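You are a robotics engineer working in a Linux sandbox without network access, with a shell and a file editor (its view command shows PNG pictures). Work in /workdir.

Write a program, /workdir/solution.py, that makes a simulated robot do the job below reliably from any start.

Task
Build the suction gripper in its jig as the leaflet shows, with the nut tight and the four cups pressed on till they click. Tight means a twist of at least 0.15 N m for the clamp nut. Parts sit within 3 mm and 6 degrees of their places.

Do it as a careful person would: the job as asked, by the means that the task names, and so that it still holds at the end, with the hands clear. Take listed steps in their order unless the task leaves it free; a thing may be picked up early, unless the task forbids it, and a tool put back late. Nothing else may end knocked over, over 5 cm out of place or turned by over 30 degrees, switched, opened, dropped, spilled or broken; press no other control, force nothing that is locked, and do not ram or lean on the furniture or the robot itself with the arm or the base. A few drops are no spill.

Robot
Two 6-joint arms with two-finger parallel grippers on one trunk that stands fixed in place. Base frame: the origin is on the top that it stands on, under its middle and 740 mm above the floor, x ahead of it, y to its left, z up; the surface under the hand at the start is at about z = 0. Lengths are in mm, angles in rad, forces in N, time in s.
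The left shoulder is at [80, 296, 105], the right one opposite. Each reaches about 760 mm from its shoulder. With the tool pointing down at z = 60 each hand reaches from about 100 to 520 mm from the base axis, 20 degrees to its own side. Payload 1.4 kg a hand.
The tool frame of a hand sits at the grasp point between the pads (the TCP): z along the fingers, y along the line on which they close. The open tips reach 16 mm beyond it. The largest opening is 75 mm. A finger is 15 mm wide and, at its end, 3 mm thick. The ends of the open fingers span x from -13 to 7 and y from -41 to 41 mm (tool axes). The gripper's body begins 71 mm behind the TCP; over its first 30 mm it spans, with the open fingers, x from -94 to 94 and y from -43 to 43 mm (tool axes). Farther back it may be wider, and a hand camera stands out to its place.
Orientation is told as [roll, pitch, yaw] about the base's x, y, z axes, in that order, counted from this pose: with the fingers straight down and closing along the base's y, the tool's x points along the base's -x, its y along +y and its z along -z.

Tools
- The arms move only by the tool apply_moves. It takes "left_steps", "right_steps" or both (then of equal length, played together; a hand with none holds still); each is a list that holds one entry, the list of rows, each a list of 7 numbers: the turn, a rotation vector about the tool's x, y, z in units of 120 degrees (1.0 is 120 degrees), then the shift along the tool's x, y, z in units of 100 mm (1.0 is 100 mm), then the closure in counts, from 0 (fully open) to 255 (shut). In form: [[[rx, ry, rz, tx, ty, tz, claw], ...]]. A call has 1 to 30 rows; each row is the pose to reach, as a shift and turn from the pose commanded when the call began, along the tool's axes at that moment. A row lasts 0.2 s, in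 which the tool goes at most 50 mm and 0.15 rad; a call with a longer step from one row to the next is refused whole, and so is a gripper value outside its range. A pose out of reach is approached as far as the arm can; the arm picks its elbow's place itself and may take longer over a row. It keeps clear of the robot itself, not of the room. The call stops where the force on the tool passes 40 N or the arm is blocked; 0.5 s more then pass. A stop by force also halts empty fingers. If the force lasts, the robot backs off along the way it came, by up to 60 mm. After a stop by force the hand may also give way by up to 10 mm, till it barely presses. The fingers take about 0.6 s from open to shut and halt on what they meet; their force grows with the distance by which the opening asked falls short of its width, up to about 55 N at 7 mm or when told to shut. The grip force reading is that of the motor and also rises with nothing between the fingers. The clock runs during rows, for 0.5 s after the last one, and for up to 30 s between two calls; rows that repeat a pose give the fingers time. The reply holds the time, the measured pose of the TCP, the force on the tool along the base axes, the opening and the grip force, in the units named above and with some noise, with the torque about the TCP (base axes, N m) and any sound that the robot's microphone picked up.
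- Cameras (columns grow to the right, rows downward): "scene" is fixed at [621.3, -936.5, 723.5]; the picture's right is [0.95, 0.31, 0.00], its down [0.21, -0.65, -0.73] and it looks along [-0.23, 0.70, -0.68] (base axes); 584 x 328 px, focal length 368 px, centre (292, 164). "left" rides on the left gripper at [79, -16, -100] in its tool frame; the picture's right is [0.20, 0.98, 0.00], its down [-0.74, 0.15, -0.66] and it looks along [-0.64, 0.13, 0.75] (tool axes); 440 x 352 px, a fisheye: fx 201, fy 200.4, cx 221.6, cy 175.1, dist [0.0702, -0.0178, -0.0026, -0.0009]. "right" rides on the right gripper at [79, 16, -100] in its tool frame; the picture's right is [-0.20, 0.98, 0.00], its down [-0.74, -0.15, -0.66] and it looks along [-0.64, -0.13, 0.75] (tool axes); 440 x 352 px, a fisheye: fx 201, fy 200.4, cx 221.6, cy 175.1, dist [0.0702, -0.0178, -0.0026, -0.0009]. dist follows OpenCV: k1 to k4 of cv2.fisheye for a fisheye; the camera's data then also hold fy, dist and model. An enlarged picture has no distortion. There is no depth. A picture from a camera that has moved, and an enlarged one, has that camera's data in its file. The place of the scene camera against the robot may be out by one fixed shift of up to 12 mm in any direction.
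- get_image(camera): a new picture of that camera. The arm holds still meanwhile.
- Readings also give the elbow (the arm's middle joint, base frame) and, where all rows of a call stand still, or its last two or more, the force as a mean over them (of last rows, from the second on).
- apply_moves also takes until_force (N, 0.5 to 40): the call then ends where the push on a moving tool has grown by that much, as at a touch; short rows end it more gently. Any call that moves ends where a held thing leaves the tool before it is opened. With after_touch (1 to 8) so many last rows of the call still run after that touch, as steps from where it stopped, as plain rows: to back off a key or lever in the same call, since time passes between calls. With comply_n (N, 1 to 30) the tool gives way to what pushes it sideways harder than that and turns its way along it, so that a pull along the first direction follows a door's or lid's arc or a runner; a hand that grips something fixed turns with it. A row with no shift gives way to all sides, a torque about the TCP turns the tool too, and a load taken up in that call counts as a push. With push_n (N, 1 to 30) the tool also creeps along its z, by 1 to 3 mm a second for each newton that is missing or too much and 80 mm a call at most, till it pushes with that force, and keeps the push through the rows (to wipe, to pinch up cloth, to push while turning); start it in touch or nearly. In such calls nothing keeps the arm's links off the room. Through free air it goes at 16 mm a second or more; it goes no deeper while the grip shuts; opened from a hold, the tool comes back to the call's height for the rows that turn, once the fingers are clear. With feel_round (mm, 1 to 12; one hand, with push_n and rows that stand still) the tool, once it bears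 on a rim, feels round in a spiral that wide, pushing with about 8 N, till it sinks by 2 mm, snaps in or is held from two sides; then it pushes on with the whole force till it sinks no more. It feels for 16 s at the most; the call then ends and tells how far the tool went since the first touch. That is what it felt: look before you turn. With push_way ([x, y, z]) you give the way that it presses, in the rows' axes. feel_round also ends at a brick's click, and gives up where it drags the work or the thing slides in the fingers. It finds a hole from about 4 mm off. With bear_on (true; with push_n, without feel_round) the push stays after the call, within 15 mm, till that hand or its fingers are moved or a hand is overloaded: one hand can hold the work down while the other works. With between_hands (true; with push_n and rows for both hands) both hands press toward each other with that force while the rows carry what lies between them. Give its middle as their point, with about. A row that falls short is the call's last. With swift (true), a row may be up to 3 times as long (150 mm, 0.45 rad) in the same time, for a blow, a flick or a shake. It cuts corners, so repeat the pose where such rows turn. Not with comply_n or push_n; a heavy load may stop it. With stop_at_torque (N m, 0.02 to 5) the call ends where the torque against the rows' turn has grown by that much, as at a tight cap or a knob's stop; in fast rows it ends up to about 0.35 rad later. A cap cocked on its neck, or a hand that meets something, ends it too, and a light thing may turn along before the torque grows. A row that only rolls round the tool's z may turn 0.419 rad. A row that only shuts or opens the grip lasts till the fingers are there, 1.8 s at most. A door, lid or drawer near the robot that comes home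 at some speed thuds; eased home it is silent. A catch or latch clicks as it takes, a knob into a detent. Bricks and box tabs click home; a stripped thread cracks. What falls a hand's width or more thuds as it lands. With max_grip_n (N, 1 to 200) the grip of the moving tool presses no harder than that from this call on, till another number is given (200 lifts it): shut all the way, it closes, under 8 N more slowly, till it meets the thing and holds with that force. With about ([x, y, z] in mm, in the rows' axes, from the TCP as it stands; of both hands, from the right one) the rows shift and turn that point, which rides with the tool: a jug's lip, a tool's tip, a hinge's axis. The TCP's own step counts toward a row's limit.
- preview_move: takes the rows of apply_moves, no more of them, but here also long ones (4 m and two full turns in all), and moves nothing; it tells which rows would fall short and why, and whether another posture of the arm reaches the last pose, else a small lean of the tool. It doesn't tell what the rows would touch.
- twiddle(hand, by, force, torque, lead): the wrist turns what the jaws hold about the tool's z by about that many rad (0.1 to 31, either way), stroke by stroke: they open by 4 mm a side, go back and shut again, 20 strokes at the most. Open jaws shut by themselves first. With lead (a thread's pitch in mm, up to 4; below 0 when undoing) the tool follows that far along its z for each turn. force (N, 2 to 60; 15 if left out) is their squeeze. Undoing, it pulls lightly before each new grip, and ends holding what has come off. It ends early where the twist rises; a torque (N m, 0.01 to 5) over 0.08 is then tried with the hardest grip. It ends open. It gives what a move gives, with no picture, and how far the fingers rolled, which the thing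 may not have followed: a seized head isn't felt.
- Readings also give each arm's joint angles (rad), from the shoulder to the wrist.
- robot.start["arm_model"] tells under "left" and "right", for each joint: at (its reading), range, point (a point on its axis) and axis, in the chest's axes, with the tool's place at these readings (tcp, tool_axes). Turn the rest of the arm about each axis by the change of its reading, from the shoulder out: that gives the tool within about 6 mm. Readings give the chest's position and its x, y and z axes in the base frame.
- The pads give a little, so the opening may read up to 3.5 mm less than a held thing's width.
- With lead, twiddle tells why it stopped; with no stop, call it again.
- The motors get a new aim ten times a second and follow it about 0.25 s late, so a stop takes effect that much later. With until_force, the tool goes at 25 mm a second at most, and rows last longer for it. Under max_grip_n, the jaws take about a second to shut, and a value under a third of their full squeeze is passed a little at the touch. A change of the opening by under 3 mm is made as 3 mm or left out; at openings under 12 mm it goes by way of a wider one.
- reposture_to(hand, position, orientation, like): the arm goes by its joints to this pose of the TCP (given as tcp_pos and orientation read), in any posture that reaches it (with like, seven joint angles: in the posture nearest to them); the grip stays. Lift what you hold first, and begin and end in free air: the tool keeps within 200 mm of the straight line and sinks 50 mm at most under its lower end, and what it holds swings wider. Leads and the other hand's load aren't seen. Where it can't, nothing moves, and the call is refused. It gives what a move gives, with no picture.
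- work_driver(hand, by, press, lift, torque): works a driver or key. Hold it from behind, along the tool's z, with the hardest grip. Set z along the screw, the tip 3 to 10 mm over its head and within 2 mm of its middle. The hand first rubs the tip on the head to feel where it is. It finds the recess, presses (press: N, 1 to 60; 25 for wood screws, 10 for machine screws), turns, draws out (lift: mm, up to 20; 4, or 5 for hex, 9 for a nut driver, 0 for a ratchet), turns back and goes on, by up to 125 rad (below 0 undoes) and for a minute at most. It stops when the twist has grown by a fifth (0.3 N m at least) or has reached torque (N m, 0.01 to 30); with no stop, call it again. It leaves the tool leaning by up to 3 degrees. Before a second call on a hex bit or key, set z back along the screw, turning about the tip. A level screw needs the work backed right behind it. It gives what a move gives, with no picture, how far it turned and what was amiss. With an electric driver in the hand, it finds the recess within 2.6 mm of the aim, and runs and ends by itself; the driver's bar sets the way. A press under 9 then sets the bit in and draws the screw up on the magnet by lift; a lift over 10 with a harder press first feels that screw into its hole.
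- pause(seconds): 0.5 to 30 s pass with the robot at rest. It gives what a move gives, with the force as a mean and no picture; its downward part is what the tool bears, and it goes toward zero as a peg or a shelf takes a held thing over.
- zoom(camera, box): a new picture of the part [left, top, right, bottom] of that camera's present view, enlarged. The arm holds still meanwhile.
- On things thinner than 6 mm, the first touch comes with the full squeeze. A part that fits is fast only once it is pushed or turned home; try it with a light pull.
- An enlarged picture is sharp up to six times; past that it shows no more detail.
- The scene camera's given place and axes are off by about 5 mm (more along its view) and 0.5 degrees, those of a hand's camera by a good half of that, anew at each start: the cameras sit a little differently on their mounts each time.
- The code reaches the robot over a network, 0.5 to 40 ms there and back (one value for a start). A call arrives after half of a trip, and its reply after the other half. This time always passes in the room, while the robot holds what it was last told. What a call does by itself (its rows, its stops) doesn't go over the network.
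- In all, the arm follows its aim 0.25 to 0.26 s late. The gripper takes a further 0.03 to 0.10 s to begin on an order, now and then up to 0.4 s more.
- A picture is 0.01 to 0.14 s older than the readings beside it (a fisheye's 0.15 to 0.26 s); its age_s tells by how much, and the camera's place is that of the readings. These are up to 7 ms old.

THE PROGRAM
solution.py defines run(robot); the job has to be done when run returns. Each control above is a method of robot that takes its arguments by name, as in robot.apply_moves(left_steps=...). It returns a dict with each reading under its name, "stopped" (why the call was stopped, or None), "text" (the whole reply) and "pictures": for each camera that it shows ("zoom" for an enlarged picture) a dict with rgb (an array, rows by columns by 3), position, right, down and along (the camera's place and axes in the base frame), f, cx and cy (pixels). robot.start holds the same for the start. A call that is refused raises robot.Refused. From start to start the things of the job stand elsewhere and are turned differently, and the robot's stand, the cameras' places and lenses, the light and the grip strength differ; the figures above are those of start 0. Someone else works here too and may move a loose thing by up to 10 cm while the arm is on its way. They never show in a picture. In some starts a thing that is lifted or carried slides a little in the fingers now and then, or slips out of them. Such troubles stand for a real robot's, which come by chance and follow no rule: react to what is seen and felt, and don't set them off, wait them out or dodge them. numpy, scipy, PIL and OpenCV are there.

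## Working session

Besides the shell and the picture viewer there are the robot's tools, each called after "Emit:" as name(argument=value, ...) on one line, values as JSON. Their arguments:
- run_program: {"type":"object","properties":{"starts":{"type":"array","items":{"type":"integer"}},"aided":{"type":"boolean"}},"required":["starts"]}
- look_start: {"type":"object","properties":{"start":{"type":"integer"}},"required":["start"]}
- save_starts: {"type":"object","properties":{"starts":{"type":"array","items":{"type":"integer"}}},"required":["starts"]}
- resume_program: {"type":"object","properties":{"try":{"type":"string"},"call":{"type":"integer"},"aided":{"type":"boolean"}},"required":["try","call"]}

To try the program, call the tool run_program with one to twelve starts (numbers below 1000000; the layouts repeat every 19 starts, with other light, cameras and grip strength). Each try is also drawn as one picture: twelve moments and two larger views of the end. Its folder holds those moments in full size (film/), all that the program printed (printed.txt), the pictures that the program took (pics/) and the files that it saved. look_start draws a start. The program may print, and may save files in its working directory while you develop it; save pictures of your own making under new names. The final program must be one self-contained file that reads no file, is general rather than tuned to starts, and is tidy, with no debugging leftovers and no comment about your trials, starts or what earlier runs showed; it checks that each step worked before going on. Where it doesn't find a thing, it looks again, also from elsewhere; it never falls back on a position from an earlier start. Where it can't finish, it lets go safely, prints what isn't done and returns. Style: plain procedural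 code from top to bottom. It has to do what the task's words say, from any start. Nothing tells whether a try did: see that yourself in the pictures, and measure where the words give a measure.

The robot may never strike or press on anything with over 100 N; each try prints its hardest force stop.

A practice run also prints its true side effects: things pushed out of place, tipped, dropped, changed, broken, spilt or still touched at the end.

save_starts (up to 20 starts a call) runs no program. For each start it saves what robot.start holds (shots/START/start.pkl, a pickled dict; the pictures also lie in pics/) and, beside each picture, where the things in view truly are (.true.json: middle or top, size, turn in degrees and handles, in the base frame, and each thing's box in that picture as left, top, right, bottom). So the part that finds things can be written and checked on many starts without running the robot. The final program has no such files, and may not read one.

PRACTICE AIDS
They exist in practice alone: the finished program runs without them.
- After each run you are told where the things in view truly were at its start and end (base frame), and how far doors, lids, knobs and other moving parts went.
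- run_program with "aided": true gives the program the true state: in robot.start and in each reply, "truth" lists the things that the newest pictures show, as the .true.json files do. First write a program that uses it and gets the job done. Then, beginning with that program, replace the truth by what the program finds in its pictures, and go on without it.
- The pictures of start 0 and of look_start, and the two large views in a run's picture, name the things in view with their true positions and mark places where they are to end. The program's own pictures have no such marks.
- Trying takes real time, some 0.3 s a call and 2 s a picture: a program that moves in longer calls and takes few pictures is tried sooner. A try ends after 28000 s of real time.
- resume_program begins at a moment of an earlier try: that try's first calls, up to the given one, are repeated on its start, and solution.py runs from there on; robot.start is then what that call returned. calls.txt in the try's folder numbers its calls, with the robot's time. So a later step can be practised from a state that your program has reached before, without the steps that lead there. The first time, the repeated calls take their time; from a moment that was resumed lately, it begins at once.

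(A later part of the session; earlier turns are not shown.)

```bash
cd /workdir && sed -n 1131,1640p solution.py
```

```text
def above(hand, T, height, gap):
    """A tool pose this much over T; where the arm can't be there, it is tipped or shifted a little."""
    outward, poses = turn(2, np.arctan2(*(T[:2, 3] - S[hand]["base"][:2])[::-1])), []
    for tip, out in ((0, 0), (0.1, 0), (0, -10), (0, 10), (0.2, 0), (0, -25), (0, 25), (0.3, 0), (0, -45), (0, 45), (0.2, 30), (0.45, 0)):
        P = shift(out * outward[:3, 0]) @ backed(T, height)
        P[:3, :3] = (outward @ turn(1, -tip) @ inv(outward) @ T)[:3, :3]
        poses.append(P)
    q = angles_for(hand, np.array(poses))
    able = in_range(q) * (1 + (own_room(hand, np.nan_to_num(q), gap) > 0))
    return poses[able.argmax()]


# ------------------------------------------------------------------ looking

STOCK = {"hub": 1, "stem": 4, "long arm": 1, "short arm": 1, "ejector": 1, "nut": 1, "spring": 4, "cup": 4, "tray": 1}
TABLE_MIDDLE, TABLE_REACH = np.array([350.0, 0.0]), 760


def things(kind=None, state=None):
    return [t for t in S["things"] if kind in (None, t["kind"]) and state in (None, t["state"])]


def add_thing(kind, pose, state="loose"):
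    S["things"].append(dict(kind=kind, pose=pose, state=state, failures=[], strayed=S["handled"]))
    return S["things"][-1]


def forget(thing):
    """Strikes off a part that is not where it was thought to be; the next search begins there."""
    S["things"] = [other for other in S["things"] if other is not thing]
    S["lost at"], thing["state"] = thing["pose"][:3, 3], "lost"


def bodies(camera, but=(), margin=None):
    """All that a camera may see, as (shape, pose); with a margin, as hulls that are so much too big."""
    found = []
    for thing in S["things"]:
        about = KINDS[thing["kind"]]
        if about["shape"] and thing["state"] != "held" and not any(thing is b for b in but):
            found.append((about["shape"] if margin is None else filled(about["hulls"], margin), thing["pose"]))
    for hand in HANDS:
        arm = S[hand]
        found.append((fingers(arm["gap"]), tool_at(hand)) if hand == camera else (filled(arm_hulls(hand), 8), np.eye(4)))
        if arm["load"] and not any(arm["load"] is b for b in but):
            found.append((KINDS[arm["load"]["kind"]]["shape"], tool_at(hand) @ arm["grip"]))
    return found


def peek(camera, points, margin=10.0):
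    """An enlarged picture that takes in the points and so many mm round them."""
    lens = S["scene"] if camera == "scene" else S[camera]["fisheye"]
    pose = S["scene error"] @ lens["told"] if camera == "scene" else tool_at(camera) @ S[camera]["lens"]
    local = moved(inv(pose), np.reshape(points, (-1, 3)))
    uv, extra = project(lens, local), (margin * lens["f"] / norm(local))[:, None]
    limit = np.array(lens["size"])
    low, high = np.clip((uv - extra).min(0), 0, limit), np.clip((uv + extra).max(0), 0, limit)
    side = np.clip((high - low).max(), 60, 300)
    corner = np.clip((low + high - side) / 2, 0, limit - side)
    reply = S["robot"].zoom(camera=camera, box=[int(v) for v in (*corner, *(corner + side))])
    return prepared(reply["pictures"]["zoom"], pose)


def scene_picture():
    """The scene camera's view of the table at four times its size, pieced together."""
    whole = prepared(S["robot"].get_image(camera="scene")["pictures"]["scene"])
    width, height = np.array(whole["size"]) // 4
    rgb = cv2.resize(whole["rgb"][:4 * height, :4 * width], None, fx=4, fy=4)
    spots = pixels(whole, table_spots(40))
    for i, j in np.unique((spots[inside(whole, spots, 0)] // [width, height]).astype(int).clip(0, 3), axis=0):
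        box = [int(v) for v in (i * width, j * height, (i + 1) * width, (j + 1) * height)]
        tile = cv2.resize(S["robot"].zoom(camera="scene", box=box)["pictures"]["zoom"]["rgb"], (4 * width, 4 * height))
        area = rgb[4 * box[1]:4 * box[3], 4 * box[0]:4 * box[2]]
        area[:] = np.minimum(tile * (area.mean((0, 1)) / tile.mean((0, 1))) + 0.5, 255)
    picture = prepared(dict(whole, rgb=rgb, f=4 * whole["f"], cx=4 * whole["cx"], cy=4 * whole["cy"]))
    return dict(picture, pose=S["scene error"] @ picture["told"])


def table_spots(step):
    """Spots on the table that a hand can reach."""
    spots = np.stack(np.meshgrid(np.arange(-60, 800, step), np.arange(-720, 721, step), 0.0), -1).reshape(-1, 3)
    reach = np.array([norm(spots[:, :2] - S[hand]["base"][:2]) for hand in HANDS]).min(0)
    return spots[(reach > 110) & (reach < 740)]


def parked(hand, swing):
    return np.array([swing * np.sign(S[hand]["base"][1]), -0.45, 1.9, 1.45, 0, 0])


def park_swings(hand):
    """The swings at which an arm can wait, those that hide least from the scene camera first."""
    whole, spots = S["scene"], table_spots(25)
    weight, swings = np.exp(-(norm(spots[:, :2] - [330, 0]) / 350) ** 2), np.array([0.9, 1.2, 1.5, 1.9, 2.3])
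    seen = [weight @ sampled(open_view(whole, [(filled(arm_hulls(hand, parked(hand, swing))), np.eye(4))]), pixels(whole, spots))
            for swing in swings]
    return swings[np.argsort(-np.array(seen) / weight.sum() + 0.02 * np.abs(swings - 1.5))]


def draw_back(hand, swing):
    """Folds an arm and swings it aside; nothing on the table has to be known for that."""
    folded = parked(hand, swing)
    return follow(hand, spaced(hand, [S[hand]["q"], np.r_[S[hand]["q"][0], folded[1:]], folded], 38, 0.115), 75)


def find_jig(camera, picture, centre, reach):
    """Adds the jig if a picture shows it; the scene camera is levelled by it."""
    found = find(picture, "jig", centre, reach, bodies(camera, margin=8), sureness=12)
    if found and found[0][0] > 0.6:
        seen = fit_pose([picture], KINDS["jig"]["shape"], found[0][2], [5, 5, 8, 0.006, 0.006, 0.02], bodies(camera))[0]
        jig = on_table("jig", shift(0.5 * (at_height(picture, pixels(picture, seen[:3, 3]), 0) - seen[:3, 3])) @ seen)
        picture["pose"] = jig @ inv(seen) @ picture["pose"]
        S["jig"], S["adrift"] = add_thing("jig", jig, "fixed"), camera != "scene"
        if camera == "scene":
            S["scene error"] = jig @ inv(seen)


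def find_jig_and_leaflet():
    """Finds both: with the scene camera, or else with the hands' cameras from high up. Returns the scene camera's picture."""
    for choice in range(2):
        for hand in HANDS:
            draw_back(hand, park_swings(hand)[choice])
        overview = scene_picture()
        S["overview"] = open_view(S["scene"], bodies("scene", margin=10))
        if not things("jig"):
            find_jig("scene", overview, TABLE_MIDDLE, 450)
        if things("jig"):
            find_leaflet("scene", overview)
        if things("leaflet"):
            return overview
    for (shoulder, elbow), swing, hand in itertools.product(((-0.42, 1.62), (-0.55, 1.45)), (0.3, -0.4, 1.0), HANDS):
        if not things("leaflet") and go_to(hand, np.r_[parked(hand, swing)[0], shoulder, elbow, 1.45, 0, 0], 75):
            picture = peek(hand, moved(tool_at(hand), [[x, y, 300] for x in (-200, 120) for y in (-300, 300)]))
            if not things("jig"):
                find_jig(hand, picture, at_height(picture, np.array(picture["size"]) / 2, 0), 300)
                if things("jig"):
                    find_leaflet("scene", overview)
            if things("jig") and not things("leaflet"):
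                find_leaflet(hand, picture)
    return overview


def find_leaflet(camera, picture):
    """Adds the leaflet, and the wall behind it, if a picture shows its print facing the jig."""
    jig, mask = S["jig"]["pose"], open_view(picture, bodies(camera, margin=8))
    fits = [match_print(picture, mask, P @ shift(0, behind) @ turn(2, yaw), 240)
            for P in twins("jig", jig) for behind in (260, 340, 420) for yaw in np.arange(-0.6, 0.61, 0.15)]
    for reach, swing, count in ((60, 0.08, 8), (20, 0.04, 4), (10, 0.02, 2)):
        fits = sorted([fit for fit in fits if moved(inv(fit[1]), jig[:3, 3])[1] < -200], key=lambda fit: -fit[0])[:count]
        fits = [max((match_print(picture, mask, T @ turn(2, yaw), reach) for yaw in (-swing, 0, swing)), key=lambda fit: fit[0])
                for _, T in fits]
    merit, T = max(fits, key=lambda fit: fit[0], default=(0, None))
    if merit > 0.47:
        add_thing("leaflet", T, "fixed")
        add_thing("wall", T, "fixed")
        place_wall()


def place_wall():
    """The wall runs behind the leaflet, square to the jig; to be safe it is taken as a finger's width nearer."""
    T = things("leaflet")[0]["pose"]
    things("wall")[0]["pose"] = upright(T[0, 3], T[1, 3], yaw_of(nearest_twin("jig", S["jig"]["pose"], T))) @ shift(0, 92)


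def jig_guesses(picture, hiding):
    """Where the jig may be in a picture from a camera that is turned and shifted by more than is known; the likeliest first."""
    jig, eye, mask, guesses = S["jig"]["pose"], picture["pose"][:3, 3], open_view(picture, hiding), []
    for yaw, farther in itertools.product((-0.12, 0, 0.12), (-0.14, -0.07, 0, 0.07, 0.14)):
        T = shift(farther * (jig[:3, 3] - eye)) @ jig @ turn(2, yaw)
        standing, P = slide(picture, mask, "jig", T, 70)
        swing = np.cross(*[unit(moved(pose, KINDS["jig"]["middle"]) - eye) for pose in (T, P)])
        guesses.append((standing, shift(eye) @ motion([0, 0, 0, *swing]) @ shift(-eye) @ T))
    return [T for _, T in sorted(guesses, key=lambda guess: -guess[0])]


def sight_jig(hand, sighting):
    """Measures the jig in a picture from a hand's camera; returns whether it was seen well."""
    arm, jig, shape = S[hand], S["jig"]["pose"], KINDS["jig"]["shape"]
    tool = tool_at(hand, sighting["q"])
    picture, hiding = dict(sighting["picture"], pose=tool @ arm["lens"]), [(fingers(75), tool)]

    def fitted(T, reach):
        reaches = np.geomspace(max(reach * scale_at(picture, T[:3, 3]), 6), 2.5, 6)
        return fit_pose([picture], shape, T, [20, 20, 20, 0.1, 0.1, 0.1], hiding, reaches)

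    best = fitted(picture["pose"] @ sighting["seen"], 4) if "seen" in sighting else fitted(jig, 10)
    for T in [jig, *jig_guesses(picture, hiding)[:4]] if best[1] < 0.85 else []:
        if best[1] < 0.85:
            best = max(best, fitted(T, 15), fitted(T, 7), key=lambda fit: fit[1])
    T, share, count, doubt = best
    doubt = 2 * doubt + np.diag(np.square([0.5, 0.5, 0.3, 0.001, 0.001, 0.002]))
    sighting.update(seen=inv(picture["pose"]) @ T, weight=np.linalg.cholesky(inv(doubt)))
    return share > 0.75 and count > 60


def viewpoints(hand, swings, count):
    """Random arm angles at which the hand points downward, well clear of all things."""
    angles = S["dice"].uniform([swings[0], -0.6, 0.7, 0, -0.6, -1.9], [swings[1], 1.2, 2.5, 1.45, 0.6, 1.9], (count, 6))
    tools = tool_at(hand, angles)
    able = (tools[:, 2, 2] < -0.65) & (tools[:, 2, 3] > 120) & (tools[:, 2, 3] < 330)
    room, lowest = clearance(tools[able], gripper_balls(hand, 75), surroundings(hand) + KINDS["mast"]["hulls"], 60)
    return angles[able][(room > 55) & (lowest > 110) & (own_room(hand, angles[able], 75) > 5)]


def in_view(hand, angles, points):
    """For each set of angles: which points the hand's camera shows clear of the fingers, and the way to them."""
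    tools = tool_at(hand, angles)
    sight = points - (tools @ S[hand]["lens"])[:, None, :3, 3]
    local = sight @ tools[:, :3, :3]
    ahead, aside = np.arctan2(-local[..., 0], local[..., 2]), np.arctan2(np.abs(local[..., 1]), norm(local[..., ::2]))
    return (ahead > 0) & (ahead < 0.6) & (aside < 0.6), sight


def jig_views(hand, count):
    """Arm angles, as unlike as may be, from which the hand's camera has a good view of the jig."""
    jig = S["jig"]["pose"]
    way = jig[:2, 3] - S[hand]["base"][:2]
    angles = viewpoints(hand, np.arctan2(way[1], way[0]) + np.array([-0.7, 0.7]), 30000)
    shown, sight = in_view(hand, angles, moved(jig, [[x, y, 23] for x in (-120, 0, 120) for y in (-82, 0, 82)]))
    distance = norm(sight[:, 4])
    good = (shown.mean(1) > 0.6) & (distance < max(300, norm(way) - 170)) & (sight[:, 4, 2] < -0.55 * distance)
    angles, merit = angles[good], (shown.mean(1) + distance / 400 - 0.1 * norm(angles[:, 4:]))[good]
    views = [angles[merit.argmax()]] if len(angles) else []
    while 0 < len(views) < count:
        views.append(angles[np.argmax(norm((angles[:, None] - views) * [2, 1.5, 1.5, 1.5, 1.5, 0.7]).min(1))])
    return views


def learn_lens(hand, pictures):
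    """Finds how a hand's camera truly sits, from its view of the open fingers."""
    arm = S[hand]
    own, shape, lens = [dict(picture, pose=arm["told lens"]) for picture in pictures], fingers(75), arm["told lens"]
    spread = [4, 4, 8, 0.005, 0.005, 0.005]
    fits = [fit_pose(own[:2], shape, np.eye(4), spread, (), (20, 10, 5, 2.5), lens, [x, 0, z, 0, 0, 0], 60)
            for x, z in itertools.product((-4, 0, 4), (-8, 0, 8))]
    start = vector(inv(lens) @ max(fits, key=lambda fit: fit[1])[0] @ lens)
    T, share, _, _ = fit_pose(own, shape, np.eye(4), spread, (), (5, 3, 2.5), lens, start, 150)
    arm["lens"] = inv(T) @ arm["told lens"]
    adopt(hand, arm["errors"])


def anchor_jig(hand):
    """Moves a jig that only a hand's camera has found so that this arm stands where it is told to."""
    arm = S[hand]
    drift = upright(*(arm["base"][:2] + arm["errors"][7:9]), arm["errors"][0] + arm["errors"][12]) @ shift(*-arm["base"][:2])
    S["jig"]["pose"], S["adrift"] = inv(drift) @ S["jig"]["pose"], False
    arm["errors"][[0, 7, 8, 12]] = 0
    learn_errors(hand)
    place_wall()


def calibrate(hand, count):
    """Learns an arm's errors from views of the jig. Returns whether there were enough."""
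    arm, views, sightings, close_ups = S[hand], jig_views(hand, count), [], []
    while views:
        view = views.pop(np.argmin(norm(np.array(views) - arm["q"])) if sightings else 0)
        if not go_to(hand, view, 75):
            continue
        margin = 50 if len(arm["sightings"]) < 2 else 15
        sightings.append(dict(q=arm["q"], picture=peek(hand, corners_of("jig", S["jig"]["pose"]), margin)))
        if len(close_ups) < 4:
            close_ups.append(peek(hand, moved(tool_at(hand), [[0, 45, 10], [0, -45, 10]])))
        if sight_jig(hand, sightings[-1]):
            arm["sightings"].append(sightings[-1])
            learn_errors(hand)
    if arm["sightings"]:
        learn_lens(hand, close_ups)
        arm["sightings"] = [sighting for sighting in sightings if sight_jig(hand, sighting)]
    if len(arm["sightings"]) < 3:
        return False
    learn_errors(hand)
    if S["adrift"]:
        anchor_jig(hand)
    return True


def label_side():
    """Finds the jig's axes as the leaflet has them, with the label toward -x."""
    patch, ink = np.stack(np.meshgrid(np.arange(-108, -35, 0.5), np.arange(-74, -54, 0.5), 23.0), -1)[:, :, 0], np.zeros(2)
    sightings = [sighting for hand in HANDS for sighting in S[hand]["sightings"]]
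    for sighting, side in itertools.product(sightings, (0, 1)):
        picture = sighting["picture"]
        uv = project(picture, moved(sighting["seen"] @ turn(2, side * np.pi), patch))
        light = sampled(np.log(picture["planes"][..., 0] + 4), uv)
        detail = np.abs(light - cv2.GaussianBlur(light, (0, 0), 4)) * inside(picture, uv)
        ink[side] += np.minimum(detail, 0.05).mean()
    for sighting in sightings:
        del sighting["picture"]
    S["front"] = S["jig"]["pose"] @ turn(2, np.pi * ink.argmax())


def missing():
    return [kind for kind, count in STOCK.items() if len(things(kind)) < count]


def past_jig(picture, kind, hiding):
    """A picture in whose map of a kind's tint the jig's top is as blank as the table, and its mask; parts on the jig show in it."""
    tint, jig = KINDS[kind]["tint"], S["jig"]["pose"]
    mask = open_view(picture, [body for body in hiding if body[1] is not jig] + [(KINDS["jig"]["shape"][2:], jig)])
    top = mask * (1 - open_view(picture, [(block(-117, 117, -79, 79, 22, 23, WHITE, 10, marks=0), jig)])) > 0
    table = mask * open_view(picture, [(filled(KINDS["jig"]["hulls"], 3), jig)]) > 0
    values = tint_map(picture, tint, 1).copy()
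    ground, blank = (np.median(np.append(values[area], 0)) for area in (table, top))
    values[top] = ground + np.minimum(1.5 * np.abs(values[top] - blank), 1)
    return dict(picture, tints={(tint, 0.7): values}), np.float32(top | table)


def seen_higher(picture, kind, T, height):
    """A part's pose after it has risen by height along its line of sight."""
    sight = moved(T, KINDS[kind]["middle"]) - picture["pose"][:3, 3]
    return shift(sight * height / sight[2]) @ T


def refit(picture, kind, T, hiding, reach):
    """Fits a part that rests within reach (mm) of T. Returns how well it stands out, how well it fits, and its pose."""
    view = past_jig(picture, kind, hiding) if is_perched(kind, T) else (picture, open_view(picture, hiding))
    standing, slid = slide(*view, kind, T, reach)
    near = 0.03 * KINDS[kind]["size"] + 2.5
    best = settle_on_table(picture, kind, slid, hiding, near, 1.0, thorough=True)
    if best[1] < 0.75 and norm(slid[:3, 3] - T[:3, 3]) > near:
        best = max(best, settle_on_table(picture, kind, T, hiding, near, 1.0), key=lambda fit: fit[1])
    if "rough" not in KINDS[kind]:
        for height in (4, -4):  # far from the jig, the arm may misjudge its height
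            if best[1] < 0.75:
                fit = settle_on_table(picture, kind, seen_higher(picture, kind, slid, height), hiding, near, 2.0)
                best = fit if fit[1] > best[1] + 0.08 else best
        if 0.45 < best[1] < 0.7:  # shade and sheen can turn an edge's contrast round
            best = best[0], max(best[1], fine_fit(picture, kind, best[0], hiding)[1] - 0.12)
    return standing, best[1], best[0]


def fine_fit(picture, kind, T, hiding, perched=False):
    """Fits a resting part as exactly as may be. Returns its pose, the share of its edges that were found, and their number."""
    rough, lean = "rough" in KINDS[kind], 0.03 if is_lying(T) or perched else 0.004
    return fit_pose([picture], KINDS[kind]["shape"], on_table(kind, T) if rough and not perched else T,
                    [4, 4, 0.7 if rough else 4, lean, lean, 0.05], hiding, [], shift(moved(T, KINDS[kind]["middle"])),
                    finish=narrowing(picture, kind, T, 1.6 if rough else 1.3))[:3]


def lodged(picture, kind, T, hulls):
    """Moves a part along its line of sight to the lowest place at which it sinks neither into the table nor into the hulls."""
    poses = np.array([seen_higher(picture, kind, T, height) for height in np.arange(5, 110, 2) - moved(T, KINDS[kind]["middle"])[2]])
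    return poses[np.argmax(np.minimum(*clearance(poses, load_balls(kind, np.eye(4)), hulls, 5.0)) > -1)]


def fit_perched(picture, kind, T, hiding, hulls):
    """Seeks a pose, at any slant, in which a part that shows near T rests on the hulls. Returns as fine_fit."""
    dice, size, middle, rests = S["dice"], KINDS[kind]["size"], KINDS[kind]["middle"], rests_of(kind)
    cell = max((1.3 + size / 60) * scale_at(picture, moved(T, middle)), 2)
    maps = edge_maps(picture, hiding, cell)

    def tried(P, swing, reach):
        pivot = shift(moved(P, middle))
        P = pivot @ motion([0, 0, 0, *dice.normal(0, swing, 3)]) @ inv(pivot) @ P
        return slide_edges(picture, maps, cell, kind, lodged(picture, kind, P, hulls), reach)

    starts = [shift(moved(T, middle) - moved(P, middle)) @ P for rest in rests for P in turn(2, np.arange(0, 6.28, 0.07 * len(rests))) @ rest]
    trials = [tried(T, 0, 4)] + [tried(P, swing, 25) for P in starts for swing in (0, 0.15, 0.3)]
    for swing, count in ((0.15, 30), (0.1, 16), (0.05, 8)):
        trials = [max([trial] + [tried(trial[1], k * swing, 5) for k in (0, 0.5, 0.5, 1, 1, 1)], key=lambda trial: trial[0])
                  for trial in sorted(trials, key=lambda trial: -trial[0])[:count]]
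    fits = []
    for standing, P in trials:
        P = fit_pose([picture], KINDS[kind]["shape"], P, [5, 5, 4, 0.1, 0.1, 0.1], hiding, [], shift(moved(P, middle)), most=150,
                     finish=narrowing(picture, kind, P, 0.02 * size + 3))[0]
        P, share, count = fine_fit(picture, kind, P, hiding, True)
        room = clearance(P[None], load_balls(kind, np.eye(4)), hulls)[0][0]
        if abs(room) < 7 and heights(kind, P)[0] > -5 and is_perched(kind, P):
            fits.append((nearest_twin(kind, P, on_table(kind, P)), share, count))
    return max(fits, key=lambda fit: fit[1] * fit[2], default=(T, 0.0, 0))


def refit_strayed(picture, kind, T, hiding, but):
    """Fits a part that may have fallen over or onto something: that pose counts which accounts for most edges.

    Returns how well it fits, and the pose.
    """
    centre = moved(T, KINDS[kind]["middle"])
    rivals = [P for rest in rests_of(kind) for _, _, P in find(picture, kind, centre[:2], 35, hiding, [rest])[:1]]
    fits = [refit(picture, kind, on_table(kind, P), hiding, 10)[1:] for P in [T, *rivals]]
    worths = [share if kind == "spring" else np.prod(fine_fit(picture, kind, P, hiding)[1:]) for share, P in fits]
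    share, P = fits[np.argmax(worths)]
    hulls = [one for one in all_hulls(but) if distances(centre, one) < KINDS[kind]["size"] + 70]
    if hulls and kind != "spring":
        perch, better, count = fit_perched(picture, kind, T, hiding, hulls)
        if better > 0.7 and better * count > 1.15 * max(worths):
            return better, perch
    return share * is_free(kind, P, but), on_table(kind, P)


def spot(camera, picture, kind, centre, reach, most, but=()):
    """The poses of up to most parts of a kind that a picture shows; a close-up settles what is doubtful."""
    rests, wide, poses = rests_of(kind)[:None if S["handled"] else 1], bodies(camera, but, margin=2), []
    found = find(picture, kind, centre, reach, wide, rests, most, sureness=3)
    if kind == "spring":  # its wire is too fine to be sure of from afar
        found = [(0.5, standing, T) for share, standing, T in sorted(found, key=lambda f: -f[0] - f[1]) if share + standing > 0.82]
    found = [(share, T) for share, _, T in found if share > 0.35 and is_free(kind, T, but)][:most + 2]
    if S["handled"] and kind in GRIPS and kind != "spring":  # it may have dropped onto something
        marks = blobs(*past_jig(picture, kind, wide), kind, np.asarray(centre, float), reach, 30, 0.12)[:2]
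        found += [(0.0, shift(mark - KINDS[kind]["middle"])) for mark in marks]
    for share, T in found:
        if len(poses) < most and (share < 0.7 or S["handled"]):
            close_up, hiding = peek(camera, corners_of(kind, T), 25 + 0.5 * KINDS[kind]["size"] * (share == 0)), bodies(camera, but)
            share, T = refit_strayed(close_up, kind, T, hiding, but) if S["handled"] else refit(close_up, kind, on_table(kind, T), hiding, 10)[1:]
        if share > 0.6:
            poses.append(T if S["handled"] else on_table(kind, T))
    return poses[:most]


def take_stock(camera, picture, centre, reach):
    """Adds the missing parts that a picture shows."""
    for kind in sorted(missing(), key=lambda kind: KINDS[kind]["tint"] not in HUES):
        for T in spot(camera, picture, kind, centre, reach, STOCK[kind] - len(things(kind))):
            if is_free(kind, T):
                add_thing(kind, T)


def is_free(kind, T, but=()):
    """Whether a thing could stand there, beside all else that is known."""
    centre = moved(T, KINDS[kind]["middle"])[None]
    return all(distances(centre, one)[0] > (-3 if is_perched(kind, T) and S["handled"] else 3) for one in all_hulls(but))


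def search(kinds):
    """Looks over the table with the hands' cameras, from one place after another, until no part of these kinds is missing.

    It begins near where a part was lost, or else with what the scene camera could not see.
    """
    near, S["lost at"] = S["lost at"], None
    spots = moved(S["front"], np.stack(np.meshgrid(np.arange(-600, 601, 25), np.arange(-380, 330, 25), 15), -1).reshape(-1, 3))
    spots = spots[np.all([distances(spots, one) > 5 for one in thing_hulls(things(state="loose"))], axis=0)]
    worth = np.exp(-(norm((moved(inv(S["front"]), spots)) / [520, 300, 1e9])) ** 4)
    if near is None:
        worth *= 1 - 0.7 * sampled(S["overview"], pixels(S["scene"], spots))
    else:
        worth = 0.01 * worth + np.exp(-(norm(spots[:, :2] - near[:2]) / 130) ** 2)
    views = []
    for hand in HANDS:
        angles = viewpoints(hand, (-2.3, 2.3), 7000)
        shown, sight = in_view(hand, angles, spots)
        views += [(hand, q, good) for q, good in zip(angles, shown & (norm(sight) < 400) & (sight[..., 2] < -0.6 * norm(sight)))]
    for _ in range(30):
        if not set(missing()) & set(kinds):
            break
        hand, q, good = views.pop(np.argmax([worth[good].sum() * (1 + 0.4 * (hand == S["working"])) for hand, _, good in views]))
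        if good.any() and go_to(hand, q, 75):
            picture = peek(hand, spots[good], 25)
            if near is not None:  # a part that fell may have struck others
                recheck(hand, picture, near, 160)
            take_stock(hand, picture, spots[good].mean(0)[:2], 260)
            worth[good] *= 0.5 - 0.38 * sampled(open_view(picture, bodies(hand)), pixels(picture, spots[good]))


def make_room(hand, goal=None):
    """Parks the other arm before this one sets to work, on the side away from the angles that it goes to."""
    other, S["working"] = other_of(hand), hand
    if goal is not None:
        tools, balls = tool_at(hand, goal)[None], gripper_balls(hand, 75)
        rests = np.array([parked(other, swing) + [0, out, -out, 0, 0, 0] for out in (0, 0.65) for swing in (1.5, 0.9, 2.2, 0.3)])
        room, _ = clearance(tool_at(other, rests), gripper_balls(other, 75), thing_hulls())
        rests = [S[other]["rest"], *rests[(room > 15) & (own_room(other, rests, 75) > 3)]]
        S[other]["rest"] = max(rests, key=lambda q: clearance(tools, balls, arm_hulls(other, q)[2:], 110.0)[0][0])
    if norm(S[other]["q"] - S[other]["rest"]) < 0.2:
        return True
    if norm(tool_at(hand)[:2, 3] - S[other]["base"][:2]) < 330:
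        travel(hand, S[hand]["rest"])
    return travel(other, S[other]["rest"], 75)


def go_to(hand, goal, gap=None):
    return not np.isnan(goal).any() and make_room(hand, goal) and travel(hand, goal, gap)


def begin(robot):
    S.update(robot=robot, things=[], heard="", working=None, handled=False, dice=np.random.default_rng(0),
             scene=prepared(robot.start["pictures"]["scene"]))
    S["scene error"], S["lost at"] = np.eye(4), None
    for hand in HANDS:
        shoulder = robot.start["arm_model"][hand]["point"]
        base = np.array([*shoulder[0][:2], robot.start["chest position"][2]])
        S[hand] = dict(base=base, bias=np.zeros(6), claw=0, load=None, sightings=[], levels=[], way=[],
                       fisheye=prepared(robot.start["pictures"][hand]))
    note(robot.start)
    for hand in HANDS:
        arm = S[hand]
        arm["lens"] = arm["told lens"] = inv(forward(hand, arm["q"])) @ arm["fisheye"]["told"]
        adopt(hand, np.zeros(len(DOUBT)))
    for hand in HANDS:
        S[hand]["rest"] = parked(hand, park_swings(hand)[0])
        reset_aim(hand)
    add_thing("mast", np.eye(4), "fixed")


def survey():
    """Finds all things and learns both arms' errors. Returns what stands in the way of the job, if anything."""
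    picture = find_jig_and_leaflet()
    if not things("leaflet"):
        return "the jig or the leaflet was not found"
    if not S["adrift"]:
        take_stock("scene", picture, TABLE_MIDDLE, TABLE_REACH)
    S["main"] = min(HANDS, key=lambda hand: norm(S["jig"]["pose"][:2, 3] - S[hand]["base"][:2]))
    for hand in sorted(HANDS, key=lambda hand: (hand == S["main"]) != S["adrift"]):
        if not calibrate(hand, 10 if hand == S["main"] else 7):
            return "the %s arm could not be measured against the jig" % hand
    things("mast")[0]["pose"] = upright(*np.mean([S[hand]["errors"][7:9] for hand in HANDS], axis=0))
    label_side()
    search(STOCK)


# ------------------------------------------------------- choosing how to hold

PAD = np.array([-0.5, 0, 7.0])  # the middle of the pads' grip, in the tool's axes
```

```bash
cd /workdir && sed -n 1641,2030p solution.py
```

```text
TIP = np.array([4.0, 0, 15.0])
ALL_ROUND = np.radians(np.arange(0, 360, 15))
TILTS = np.radians([0, 12, 24, 35, 45, 52])
# the tilt (degrees) and the loss of depth of grips for hard places, and of those on round parts at the end of the arm's reach
STRETCHES = [(-12, 0), (-24, 0), (-36, 0), (-24, 6), (-12, 6), (0, 6), (12, 6), (24, 6), (36, 6), (48, 6), (53, 6)]
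FARTHEST = list(itertools.product((50, 52, 54, 55, 56, 57, 58, 60, 62, 65), (0, 2, 4, 6, 9)))

FIRM, SNUG = (2, 1, 4, 0.015, 0.04, 0.02), (0.6, 0.4, 3, 0.005, 0.01, 0.005)

# width: between the pads; holds: the points to grip; spare: points to grip where those can't be reached;
# headings: where the fingers' back edges may point; play: how far a part may shift and turn in the fingers;
# entry: how far above its seat it first meets what takes it; keys: the points that have to meet their mates;
# holes: where the fingertips can catch it to draw it nearer.
GRIPS = {
    "hub": dict(width=14, holds=[(0, 0, 42)], spare=[(0, 0, 52)], headings=ALL_ROUND, play=(2, 1, 4, 0.015, 0.04, 0.07),
                entry=12.5, keys=[(25, 25, 0), (-25, -25, 0)]),
    "stem": dict(width=10, holds=[(0, 0, 42)], spare=[(0, 0, 55)], headings=ALL_ROUND, play=FIRM, entry=12.5, keys=[(0, 0, 0)]),
    "long arm": dict(width=24, holds=[(-23, 0, 13), (23, 0, 13)], headings=[0, np.pi], play=(2, 1, 4, 0.015, 0.06, 0.02),
                     entry=49, keys=[(95, 0, 0), (-95, 0, 0)], holes=[(95, 0, 13), (-95, 0, 13)]),
    "short arm": dict(width=24, holds=[(0, y, 13) for y in (-32, -26, 26, 32)], headings=[np.pi / 2, -np.pi / 2],
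                      play=(2, 1, 4, 0.015, 0.06, 0.02), entry=49, keys=[(0, 60, 0), (0, -60, 0)], holes=[(0, 60, 13), (0, -60, 13)]),
    "ejector": dict(width=48, holds=[(0, 0, 14)], headings=[0, np.pi], play=FIRM, entry=31, keys=[(0, 17, 0), (0, -17, 0)],
                    holes=[(0, 0, 19)]),
    "nut": dict(width=30, holds=[(0, 0, 14)], spare=[(0, 0, 9)], headings=ALL_ROUND, play=SNUG, entry=9, keys=[(0, 0, 0)],
                holes=[(0, 0, 16)]),
    "spring": dict(width=16, holds=[(0, 0, 15)], spare=[(0, 0, 21)], headings=ALL_ROUND, play=SNUG, entry=33, keys=[(0, 0, 0)]),
    "cup": dict(width=40, squeeze=18, give=12, holds=[(0, 0, 22)], spare=[(0, 0, z) for z in (18, 20, 25, 28, 31)], headings=ALL_ROUND,
                play=(2, 1.5, 3, 0.07, 0.1, 0.02), entry=9, keys=[(0, 0, 0)], holes=[(0, 0, 26)]),
}


def wide_gap(kind):
    return min(GRIPS[kind]["width"] + 17, 75)


def narrow_gap(kind):
    return GRIPS[kind]["width"] + 9


def grasp_at(hold, headings, tilt, loss):
    """Tool poses in a part's axes; loss says how much less deep the part sits between the pads."""
    return shift(*hold) @ turn(2, headings) @ turn(1, -tilt) @ DOWN @ shift(-PAD - [0, 0, loss])


def grasps(kind):
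    """Tool poses on a standing part, as (class, turn about the part's axis); how awkward each class is; and which are plain.

    A round part is held alike from all sides, so one class has them all. Only a plain grip will do for seating a part.
    """
    about, top, poses, awkward = GRIPS[kind], corners_of(kind, np.eye(4))[:, 2].max(), [], []
    groups = [[heading] for heading in about["headings"]] if KINDS[kind]["folds"] else [about["headings"]]
    plain = [(hold, tilt, 0) for hold in about["holds"] for tilt in TILTS]
    rare = [(hold, np.radians(tilt), loss) for hold in about["holds"] + about.get("spare", [])
            for tilt, loss in STRETCHES + FARTHEST * ("spare" in about)]
    for (hold, tilt, loss), headings in itertools.product(plain + rare, groups):
        depth = PAD[2] + loss - (top - hold[2]) * np.cos(tilt)  # a part whose top is at the fingers' very ends squirts out
        if depth < 13.2:
            poses.append(grasp_at(hold, headings, tilt, loss))
            awkward.append(((tilt - 0.21) / 0.3) ** 2 + norm(np.array(hold[:2])) / 30 + loss + abs(hold[2] - about["holds"][0][2]) / 8
                           + 3 * max(depth - 8, 0))
    return np.array(poses), np.array(awkward), np.arange(len(poses)) < len(plain) * len(groups)


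def clears_table(kind, tools):
    lowest = clearance(tools.reshape(-1, 4, 4), gripper_balls(S["main"], wide_gap(kind)), [])[1]
    return (lowest.reshape(tools.shape[:-2]) > 1.5) & (tools[..., 2, 2] < -0.42)


def fallen_grasps(kind, rest):
    """The same for a part that has fallen over; any grip is plain that keeps clear of the table and of the part's wider end."""
    about, headings = GRIPS[kind], ALL_ROUND[::12 if is_lying(rest) else 2]
    choices = list(itertools.product(about["holds"] + about["spare"], np.radians(np.arange(-178, 180, 4)), (0, 3, 6)))
    poses = np.array([grasp_at(hold, headings, tilt, loss) for hold, tilt, loss in choices])
    room, _ = clearance(poses[:, 0], gripper_balls(S["main"], about["width"] + 2), KINDS[kind]["hulls"])
    able = (room > 0) & clears_table(kind, rest @ poses).any(1)
    return poses[able], np.array([0.5 * loss for _, _, loss in choices])[able], able[able]


def effort(hand, tools, gap, hulls, rise=0.0):
    """How hard it is to put the open gripper at each pose, coming from rise (mm) above; inf where it can't be done."""
    flat = tools.reshape(-1, 4, 4)
    q, cost = angles_for(hand, flat), np.full(len(flat), np.inf)
    able = np.flatnonzero(in_range(q, 0.02) & in_range(angles_for(hand, backed(flat, rise))) & (flat[:, 2, 2] < -0.4))
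    balls, rooms, own = gripper_balls(hand, gap), np.full(len(flat), 20.0), np.full(len(flat), 20.0)
    for height in (0, 25, 55):
        if len(able):
            poses = backed(flat[able], height)
            room, lowest = clearance(poses, balls, hulls, 20.0)
            angles = angles_for(hand, poses)
            own[able] = np.minimum(own[able], own_room(hand, np.where(np.isnan(angles), q[able], angles), gap))
            rooms[able] = np.minimum(rooms[able], room)
            able = able[(rooms[able] > 1.5) & (own[able] > -4) & (lowest > 1.2)]
    strain = 1.5 * q[able, 4] ** 2 + 0.15 * q[able, 5] ** 2 + 3 * np.maximum(1 - q[able, 2], 0) + 2 * np.maximum(q[able, 2] - 2.3, 0)
    cost[able] = strain + 5 * np.exp(-np.minimum(rooms, own + 1.5)[able] / 5) + 6 * np.maximum(-own[able], 0)
    return cost.reshape(tools.shape[:-2])


def can_press(hand, tools, force):
    """Whether the arm may be ordered so far beyond each pose that it presses down with a force."""
    q = np.nan_to_num(angles_for(hand, tools.reshape(-1, 4, 4)))
    orders = q - force * np.array([jacobian(hand, one)[2] for one in q]) / STIFFNESS
    return (in_range(orders, -0.03) & (own_room(hand, orders, 40) > 0)).reshape(tools.shape[:-2])


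def seating_effort(thing, tools):
    """How hard it is for the main hand to seat a part with the tool at each pose."""
    main, kind = S["main"], thing["kind"]
    cost = effort(main, tools, narrow_gap(kind), surroundings(main, [thing]), GRIPS[kind]["entry"] + 12)
    if kind == "nut":
        cost[tools[..., 2, 2] > -0.995] = np.inf  # the hand has to turn it about its own axis
    if kind == "cup":
        cost[tools[..., 2, 2] > -0.78] += 6  # a slanting wrist gives way under the push
        cost[~can_press(main, tools, 30)] = np.inf
    return cost


def table_room(points):
    """How far points lie inside that part of the table, round the jig, which is surely not near its edge."""
    local = moved(inv(things("wall")[0]["pose"]), np.vstack([S["jig"]["pose"][:3, 3], points]))
    return np.minimum(local[1:, 1] + 722, 480 - np.abs(local[1:, 0] - local[0, 0]))


def resting_places(thing, count, rest):
    """Poses on free parts of the table at which a part can be set down for a new grip, and how cramped each is."""
    poses = np.array([upright(*place) for place in S["dice"].uniform([60, -560, -np.pi], [520, 560, np.pi], (40 * count, 3))])
    reach = norm(poses[:, :2, 3] - S[S["main"]]["base"][:2])
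    poses = poses[(table_room(poses[:, :3, 3]) > 0) & (reach > 170) & (reach < 500)]
    room, _ = clearance(poses, load_balls(thing["kind"], rest), all_hulls([thing]), 40.0)
    poses, room = poses[room > 14], room[room > 14]
    return poses[:count] @ rest, 2 * np.exp(-room[:count] / 20)


def righting_effort(hand, thing, tools):
    """For each grip on a fallen part: how hard it is to set it down so that it stands, or lies if it was upside down; and where."""
    kind = thing["kind"]
    leans = np.outer((0, 0.1, 0.2, 0.3) if is_lying(thing["pose"]) else (1.5, 1.7, 1.85), (1, -1)).ravel()
    tips = np.array([tipped(kind, lean) for lean in leans])
    choice = clears_table(kind, tips[:, None] @ tools).argmax(0)
    poses, tight = resting_places(thing, 150, tips[0])
    places = poses[:, None] @ inv(tips[0]) @ tips[choice]
    cost = effort(hand, places @ tools, wide_gap(kind), surroundings(hand, [thing])) + 2 * tight[:, None] + choice // 2
    return cost.min(0), list(places[cost.argmin(0), np.arange(len(tools))])


def plan(thing, seat, ignored=()):
    """The first step of the best way to bring a part to its seat, by way of the table if need be; with no seat, to move it aside.

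    Returns the hand, the tool's pose on the part, and where to set it down (None for the seat); or None.
    """
    kind, rest = thing["kind"], rest_of(thing["kind"], thing["pose"])
    tools, awkward, plain = fallen_grasps(kind, rest) if lean_of(rest) else grasps(kind)
    hulls, onward, places = {hand: surroundings(hand, [thing, *ignored]) for hand in HANDS}, {}, {}
    taking = {hand: effort(hand, at_rest(thing) @ tools, wide_gap(kind), hulls[hand])
              + thing["failures"].count(hand) * S["dice"].uniform(0.5, 3, tools.shape[:2]) for hand in HANDS}
    costs = np.array([taking[hand].min(1) + awkward for hand in HANDS])
    if costs.min() == np.inf:
        return None
    useful = plain | np.any(costs < np.sort(costs)[:, :30].max(1, keepdims=True), axis=0)
    tools, awkward, plain, taking = tools[useful], awkward[useful], plain[useful], {hand: taking[hand][useful] for hand in HANDS}
    for hand in HANDS:
        onward[hand], places[hand] = np.full(len(tools), np.inf), [None] * len(tools)
        if lean_of(rest):
            onward[hand], places[hand] = righting_effort(hand, thing, tools[:, 0])
        elif hand == S["main"] and seat is not None:
            onward[hand][plain] = seating_effort(thing, twins(kind, seat)[:, None] @ tools[plain, 0]).min(0)
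        onward[hand] += awkward
    if min((taking[hand].min(1) + onward[hand]).min() for hand in HANDS) > 5:
        poses, tight = resting_places(thing, 60 if KINDS[kind]["folds"] or is_lying(rest) else 25, rest)
        resting = {hand: effort(hand, poses[:, None, None] @ tools, wide_gap(kind), hulls[hand]).min(2) for hand in HANDS}
        for _ in range(3 if len(poses) else 0):
            ahead = tight + (0 if seat is None else 3 + np.min([(resting[hand] + onward[hand]).min(1) for hand in HANDS], axis=0))
            for hand in HANDS:
                through = resting[hand] + ahead[:, None] + 0.3 * awkward
                for k in np.flatnonzero(through.min(0) < onward[hand]):
                    onward[hand][k], places[hand][k] = through[:, k].min(), poses[through[:, k].argmin()]
    totals = {hand: taking[hand] + onward[hand][:, None] for hand in HANDS}
    hand = min(HANDS, key=lambda hand: totals[hand].min())
    k, side = np.unravel_index(totals[hand].argmin(), totals[hand].shape)
    return (hand, tools[k, side], places[hand][k]) if totals[hand].min() < np.inf else None


# ------------------------------------------------------------ handling parts

ASIDE = [(0, 0)] + [(r * np.cos(2.4 * k), r * np.sin(2.4 * k)) for k, r in enumerate(np.linspace(1.1, 2, 4))]
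THREAD = 7.5  # how far the nut has to be screwed down


def middle_of(thing):
    return moved(thing["pose"], KINDS[thing["kind"]]["middle"])


def at_rest(thing):
    """A loose part's pose without the error in its measured height: it stands on the table, or on what it is perched on."""
    kind, T = thing["kind"], thing["pose"]
    if not is_perched(kind, T):
        return on_table(kind, T)
    return shift(0, 0, np.clip(-clearance(T[None], load_balls(kind, np.eye(4)), all_hulls([thing]))[0][0], 0, 5)) @ T


def seen_at(thing, T):
    """Notes a loose part's pose, keeping its own axes as nearly as they were."""
    kind, T = thing["kind"], nearest_twin(thing["kind"], T, thing["pose"])
    resting = on_table(kind, T)
    thing["pose"] = T if is_perched(kind, thing["pose"]) else shift(0, 0, np.clip(T[2, 3] - resting[2, 3], -3, 3)) @ resting


def relocate(hand, picture, thing, reach, farthest):
    """Fits a loose part within reach (mm) of where it was last seen, or else seeks it farther round. Returns whether it shows."""
    kind, hiding = thing["kind"], bodies(hand, but=[thing])
    standing, share, T = refit(picture, kind, at_rest(thing), hiding, reach)
    if share > 0.55 or (kind == "spring" and standing > 0.3 and scale_at(picture, T[:3, 3]) < 1):
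        seen_at(thing, T)
        return True
    for T in spot(hand, picture, kind, middle_of(thing)[:2], farthest, 1, [thing]):
        thing.update(pose=T if is_lying(T) else nearest_twin(kind, T, thing["pose"]), strayed=True)
        return True
    return False


def relocate_leaflet(hand, picture):
    """Corrects the leaflet's place, if enough of it shows."""
    leaflet = things("leaflet")[0]
    px = scale_at(picture, leaflet["pose"][:3, 3])
    T, share, count, _ = fit_pose([picture], KINDS["leaflet"]["shape"], leaflet["pose"], [3, 5, 0.5, 0.002, 0.002, 0.005],
                                  bodies(hand, but=[leaflet]), np.geomspace(np.clip(20 * px, 6, 25), 3, 5))
    if share > 0.7 and count > 30:
        leaflet["pose"] = on_table("leaflet", T)
        place_wall()


def recheck(hand, picture, centre, reach, but=None):
    """Corrects the poses of the loose parts round a spot, as far as a picture shows them."""
    for thing in things(state="loose"):
        if thing is not but and norm(middle_of(thing)[:2] - centre[:2]) < reach:
            marks = pixels(picture, corners_of(thing["kind"], thing["pose"]))
            if sampled(open_view(picture, bodies(hand, but=[thing])), marks).mean() > 0.6:
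                relocate(hand, picture, thing, 18, 125)


def review(hand, target):
    """Checks the part under the hand and those round it, which may have been moved. Returns whether it was found."""
    centre = middle_of(target)
    picture = peek(hand, centre, 140)
    relocate_leaflet(hand, picture)
    found = relocate(hand, picture, target, 18, 125)
    recheck(hand, picture, centre, 130, target)
    return found


def measure(hand, thing):
    """Takes a close-up of a loose part; returns whether it shows.

    Its size in the picture tells how far off it is, and so how high over the table the arm truly is.
    """
    arm, kind = S[hand], thing["kind"]
    picture, hiding = peek(hand, corners_of(kind, thing["pose"]), 16), bodies(hand, but=[thing])
    if thing["strayed"]:
        share, T = refit_strayed(picture, kind, thing["pose"], hiding, [thing])
        if share > 0.6:
            thing["pose"] = T if is_lying(T) else nearest_twin(kind, T, thing["pose"])
    if not relocate(hand, picture, thing, 21, 30):
        return False
    thing["strayed"], perched = False, is_perched(kind, thing["pose"])
    T, share, _ = fine_fit(picture, kind, thing["pose"], hiding, perched)
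    if share > 0.6:
        seen = inv(picture["pose"]) @ T
        if "rough" not in KINDS[kind] and lean_of(T) < 0.1 and not perched:
            arm["levels"].append([*arm["q"], *seen[:3, 3]])
            learn_errors(hand)
        seen_at(thing, tool_at(hand) @ arm["lens"] @ seen)
    return True


def holding(hand):
    arm = S[hand]
    about = arm["load"] and GRIPS[arm["load"]["kind"]]
    return bool(about) and -5 - about.get("give", 0) < arm["gap"] + 1.5 - about["width"] < 5


def set_gap(hand, gap, squeeze=200):
    """Opens or shuts the fingers; a soft squeeze takes its time."""
    for _ in range(6):
        before = S[hand]["gap"]
        send(hand, [S[hand]["q"]] * (2 if squeeze == 200 else 5), gap, max_grip_n=squeeze)
        if squeeze == 200 or abs(S[hand]["gap"] - before) < 0.5:
            break


def rise(hand, height):
    return glide(hand, above(hand, tool_at(hand), height, S[hand]["gap"]))


def still_fits(hand, thing, grasp, gap, planned):
    """Whether the tool can go on to a grasp that was planned for another pose of the part."""
    T = at_rest(thing) @ grasp
    change = vector(inv(planned) @ T)
    return norm(change[:3]) < 25 and norm(change[3:]) < 0.3 and effort(hand, T, gap, surroundings(hand, [thing])) < np.inf


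def approach(hand, thing, grasp, gap):
    """Holds the hand over a loose part and measures that, from high up and again from just over it.

    Returns whether the tool can go to grasp, in the part's axes.
    """
    T, S["handled"] = thing["pose"] @ grasp, True
    high = 108 - T[2, 3]
    low = corners_of(thing["kind"], thing["pose"])[:, 2].max() + 10 - clearance(T[None], gripper_balls(hand, gap), [])[1][0]
    if not go_to(hand, angles_for(hand, above(hand, T, high, gap)), gap):
        return False
    if not (review(hand, thing) and measure(hand, thing)):
        forget(thing)
        return False
    if not still_fits(hand, thing, grasp, gap, T):
        return False
    T = thing["pose"] @ grasp
    glide(hand, above(hand, T, high, gap))
    if low < high - 15 and len(thing["failures"]) < 3:
        glide(hand, above(hand, T, low, gap))
        if not (measure(hand, thing) and still_fits(hand, thing, grasp, gap, T)):
            rise(hand, high - low)
            return False
        if norm(thing["pose"] @ grasp[:, 3] - T[:, 3]) > 4:
            glide(hand, above(hand, thing["pose"] @ grasp, low, gap))
    return True


def grab(hand, thing, grasp):
    """Comes down on a part, shuts the fingers and lifts it. Returns whether it is held."""
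    arm, kind, T = S[hand], thing["kind"], thing["pose"] @ grasp
    glide(hand, above(hand, T, 10, wide_gap(kind)))
    if settle(hand, T, 3, 1.2, PAD[None], rounds=4) > 5:
        rise(hand, 80)
        return False
    sink_to(hand, T[2, 3])
    set_gap(hand, 0, GRIPS[kind].get("squeeze", 200))
    arm["load"], thing["state"] = thing, "held"
    arm["grip"] = arm["taken"] = squared(kind, inv(tool_at(hand)) @ thing["pose"])
    if holding(hand):
        rise(hand, 40)
    if not holding(hand):
        arm["load"], thing["state"] = None, "loose"
        set_gap(hand, wide_gap(kind))
        rise(hand, 60)
    return holding(hand)


def handiness(hand, thing, poses):
    """How well a part can be got at in each pose, which is best at a middling reach and far from other things; and its room there."""
    middles = (poses @ [*KINDS[thing["kind"]]["middle"], 1])[:, :3]
    room = np.minimum(clearance(poses, load_balls(thing["kind"], np.eye(4)), all_hulls([thing]), 50.0)[0], table_room(middles) + 50)
    return 1.5 * room - np.abs(norm(middles[:, :2] - S[hand]["base"][:2]) - 330), room


def dragged(hand, thing, tool, way):
    """Moves the tool along a way, with the part at its tips, for as long as all stays clear and that helps.

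    Returns how much handier the part then lies, the tool's poses, and the part's last pose.
    """
    tools, poses = np.array([shift(4 * k * way) @ tool for k in range(29)]), [thing["pose"]]
    for tip in (tools[:-1] @ [*TIP, 1])[:, :3]:
        lever = (tip - moved(poses[-1], KINDS[thing["kind"]]["middle"])) * [1, 1, 0]
        poses.append(shift(tip + 4 * way) @ turn(2, np.cross(lever, way)[2] / (0.4 * lever @ lever + 50)) @ shift(-tip) @ poses[-1])
    q, (merit, room) = angles_for(hand, tools), handiness(hand, thing, np.array(poses))
    rooms = np.array([clearance(tools, gripper_balls(hand, 0), surroundings(hand, [thing]), 9.0)[0],
                      np.minimum(own_room(hand, np.nan_to_num(q), 0), 4), np.minimum(room, 5)])
    clear = np.all(rooms > rooms[:, :1] - 1, axis=0) & in_range(q)
    last = merit[:max(np.argmin([*clear, False]), 1)].argmax()
    return merit[last] - merit[0], tools[:last + 1], poses[last]


def rakings(hand, thing, holes):
    """The likeliest of many random ways to move a part with the shut fingertips: by one of its holes, or with none, from behind.

    Returns the cost, the tool's pose and the direction of each.
    """
    dice, T, count = S["dice"], at_rest(thing), 8000
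    middle = np.r_[middle_of(thing)[:2], heights(thing["kind"], T)[0]]
    ways, tilt, roll = turn(2, dice.uniform(0, 2 * np.pi, count))[:, :3, 0], 1.13 * dice.random(count) ** 0.5, dice.uniform(-1.7, 1.7, count)
    heading = np.arctan2(*(middle - S[hand]["base"])[1::-1]) + dice.normal(0, 1, count) * np.maximum(1.2 - tilt, 0.12)
    tools = turn(2, heading) @ turn(1, -tilt) @ DOWN @ turn(2, roll)
    if holes:
        tips, awkward = moved(T, dice.choice(holes, count)), np.abs(roll) + 4 * (tilt < 0.6)  # upright tips may wedge in a hole
    else:
        behind = dice.uniform(-4, 25, count)
        tips = middle + [0, 0, 4] - ways * (behind + ((middle - corners_of(thing["kind"], T)) @ ways.T).max(0))[:, None]
        awkward = 2 + 3 * np.abs(np.sum(tools[:, :3, 0] * ways, 1)) + behind / 15
    tools[:, :3, 3] = tips - tools[:, :3, :3] @ TIP
    cost = effort(hand, tools, 0, surroundings(hand, [thing] if holes else [])) + tilt + awkward
    able = np.flatnonzero(cost < np.inf)
    promise = handiness(hand, thing, np.array([shift(50 * way) for way in ways[able]]).reshape(-1, 4, 4) @ T)[0]
```

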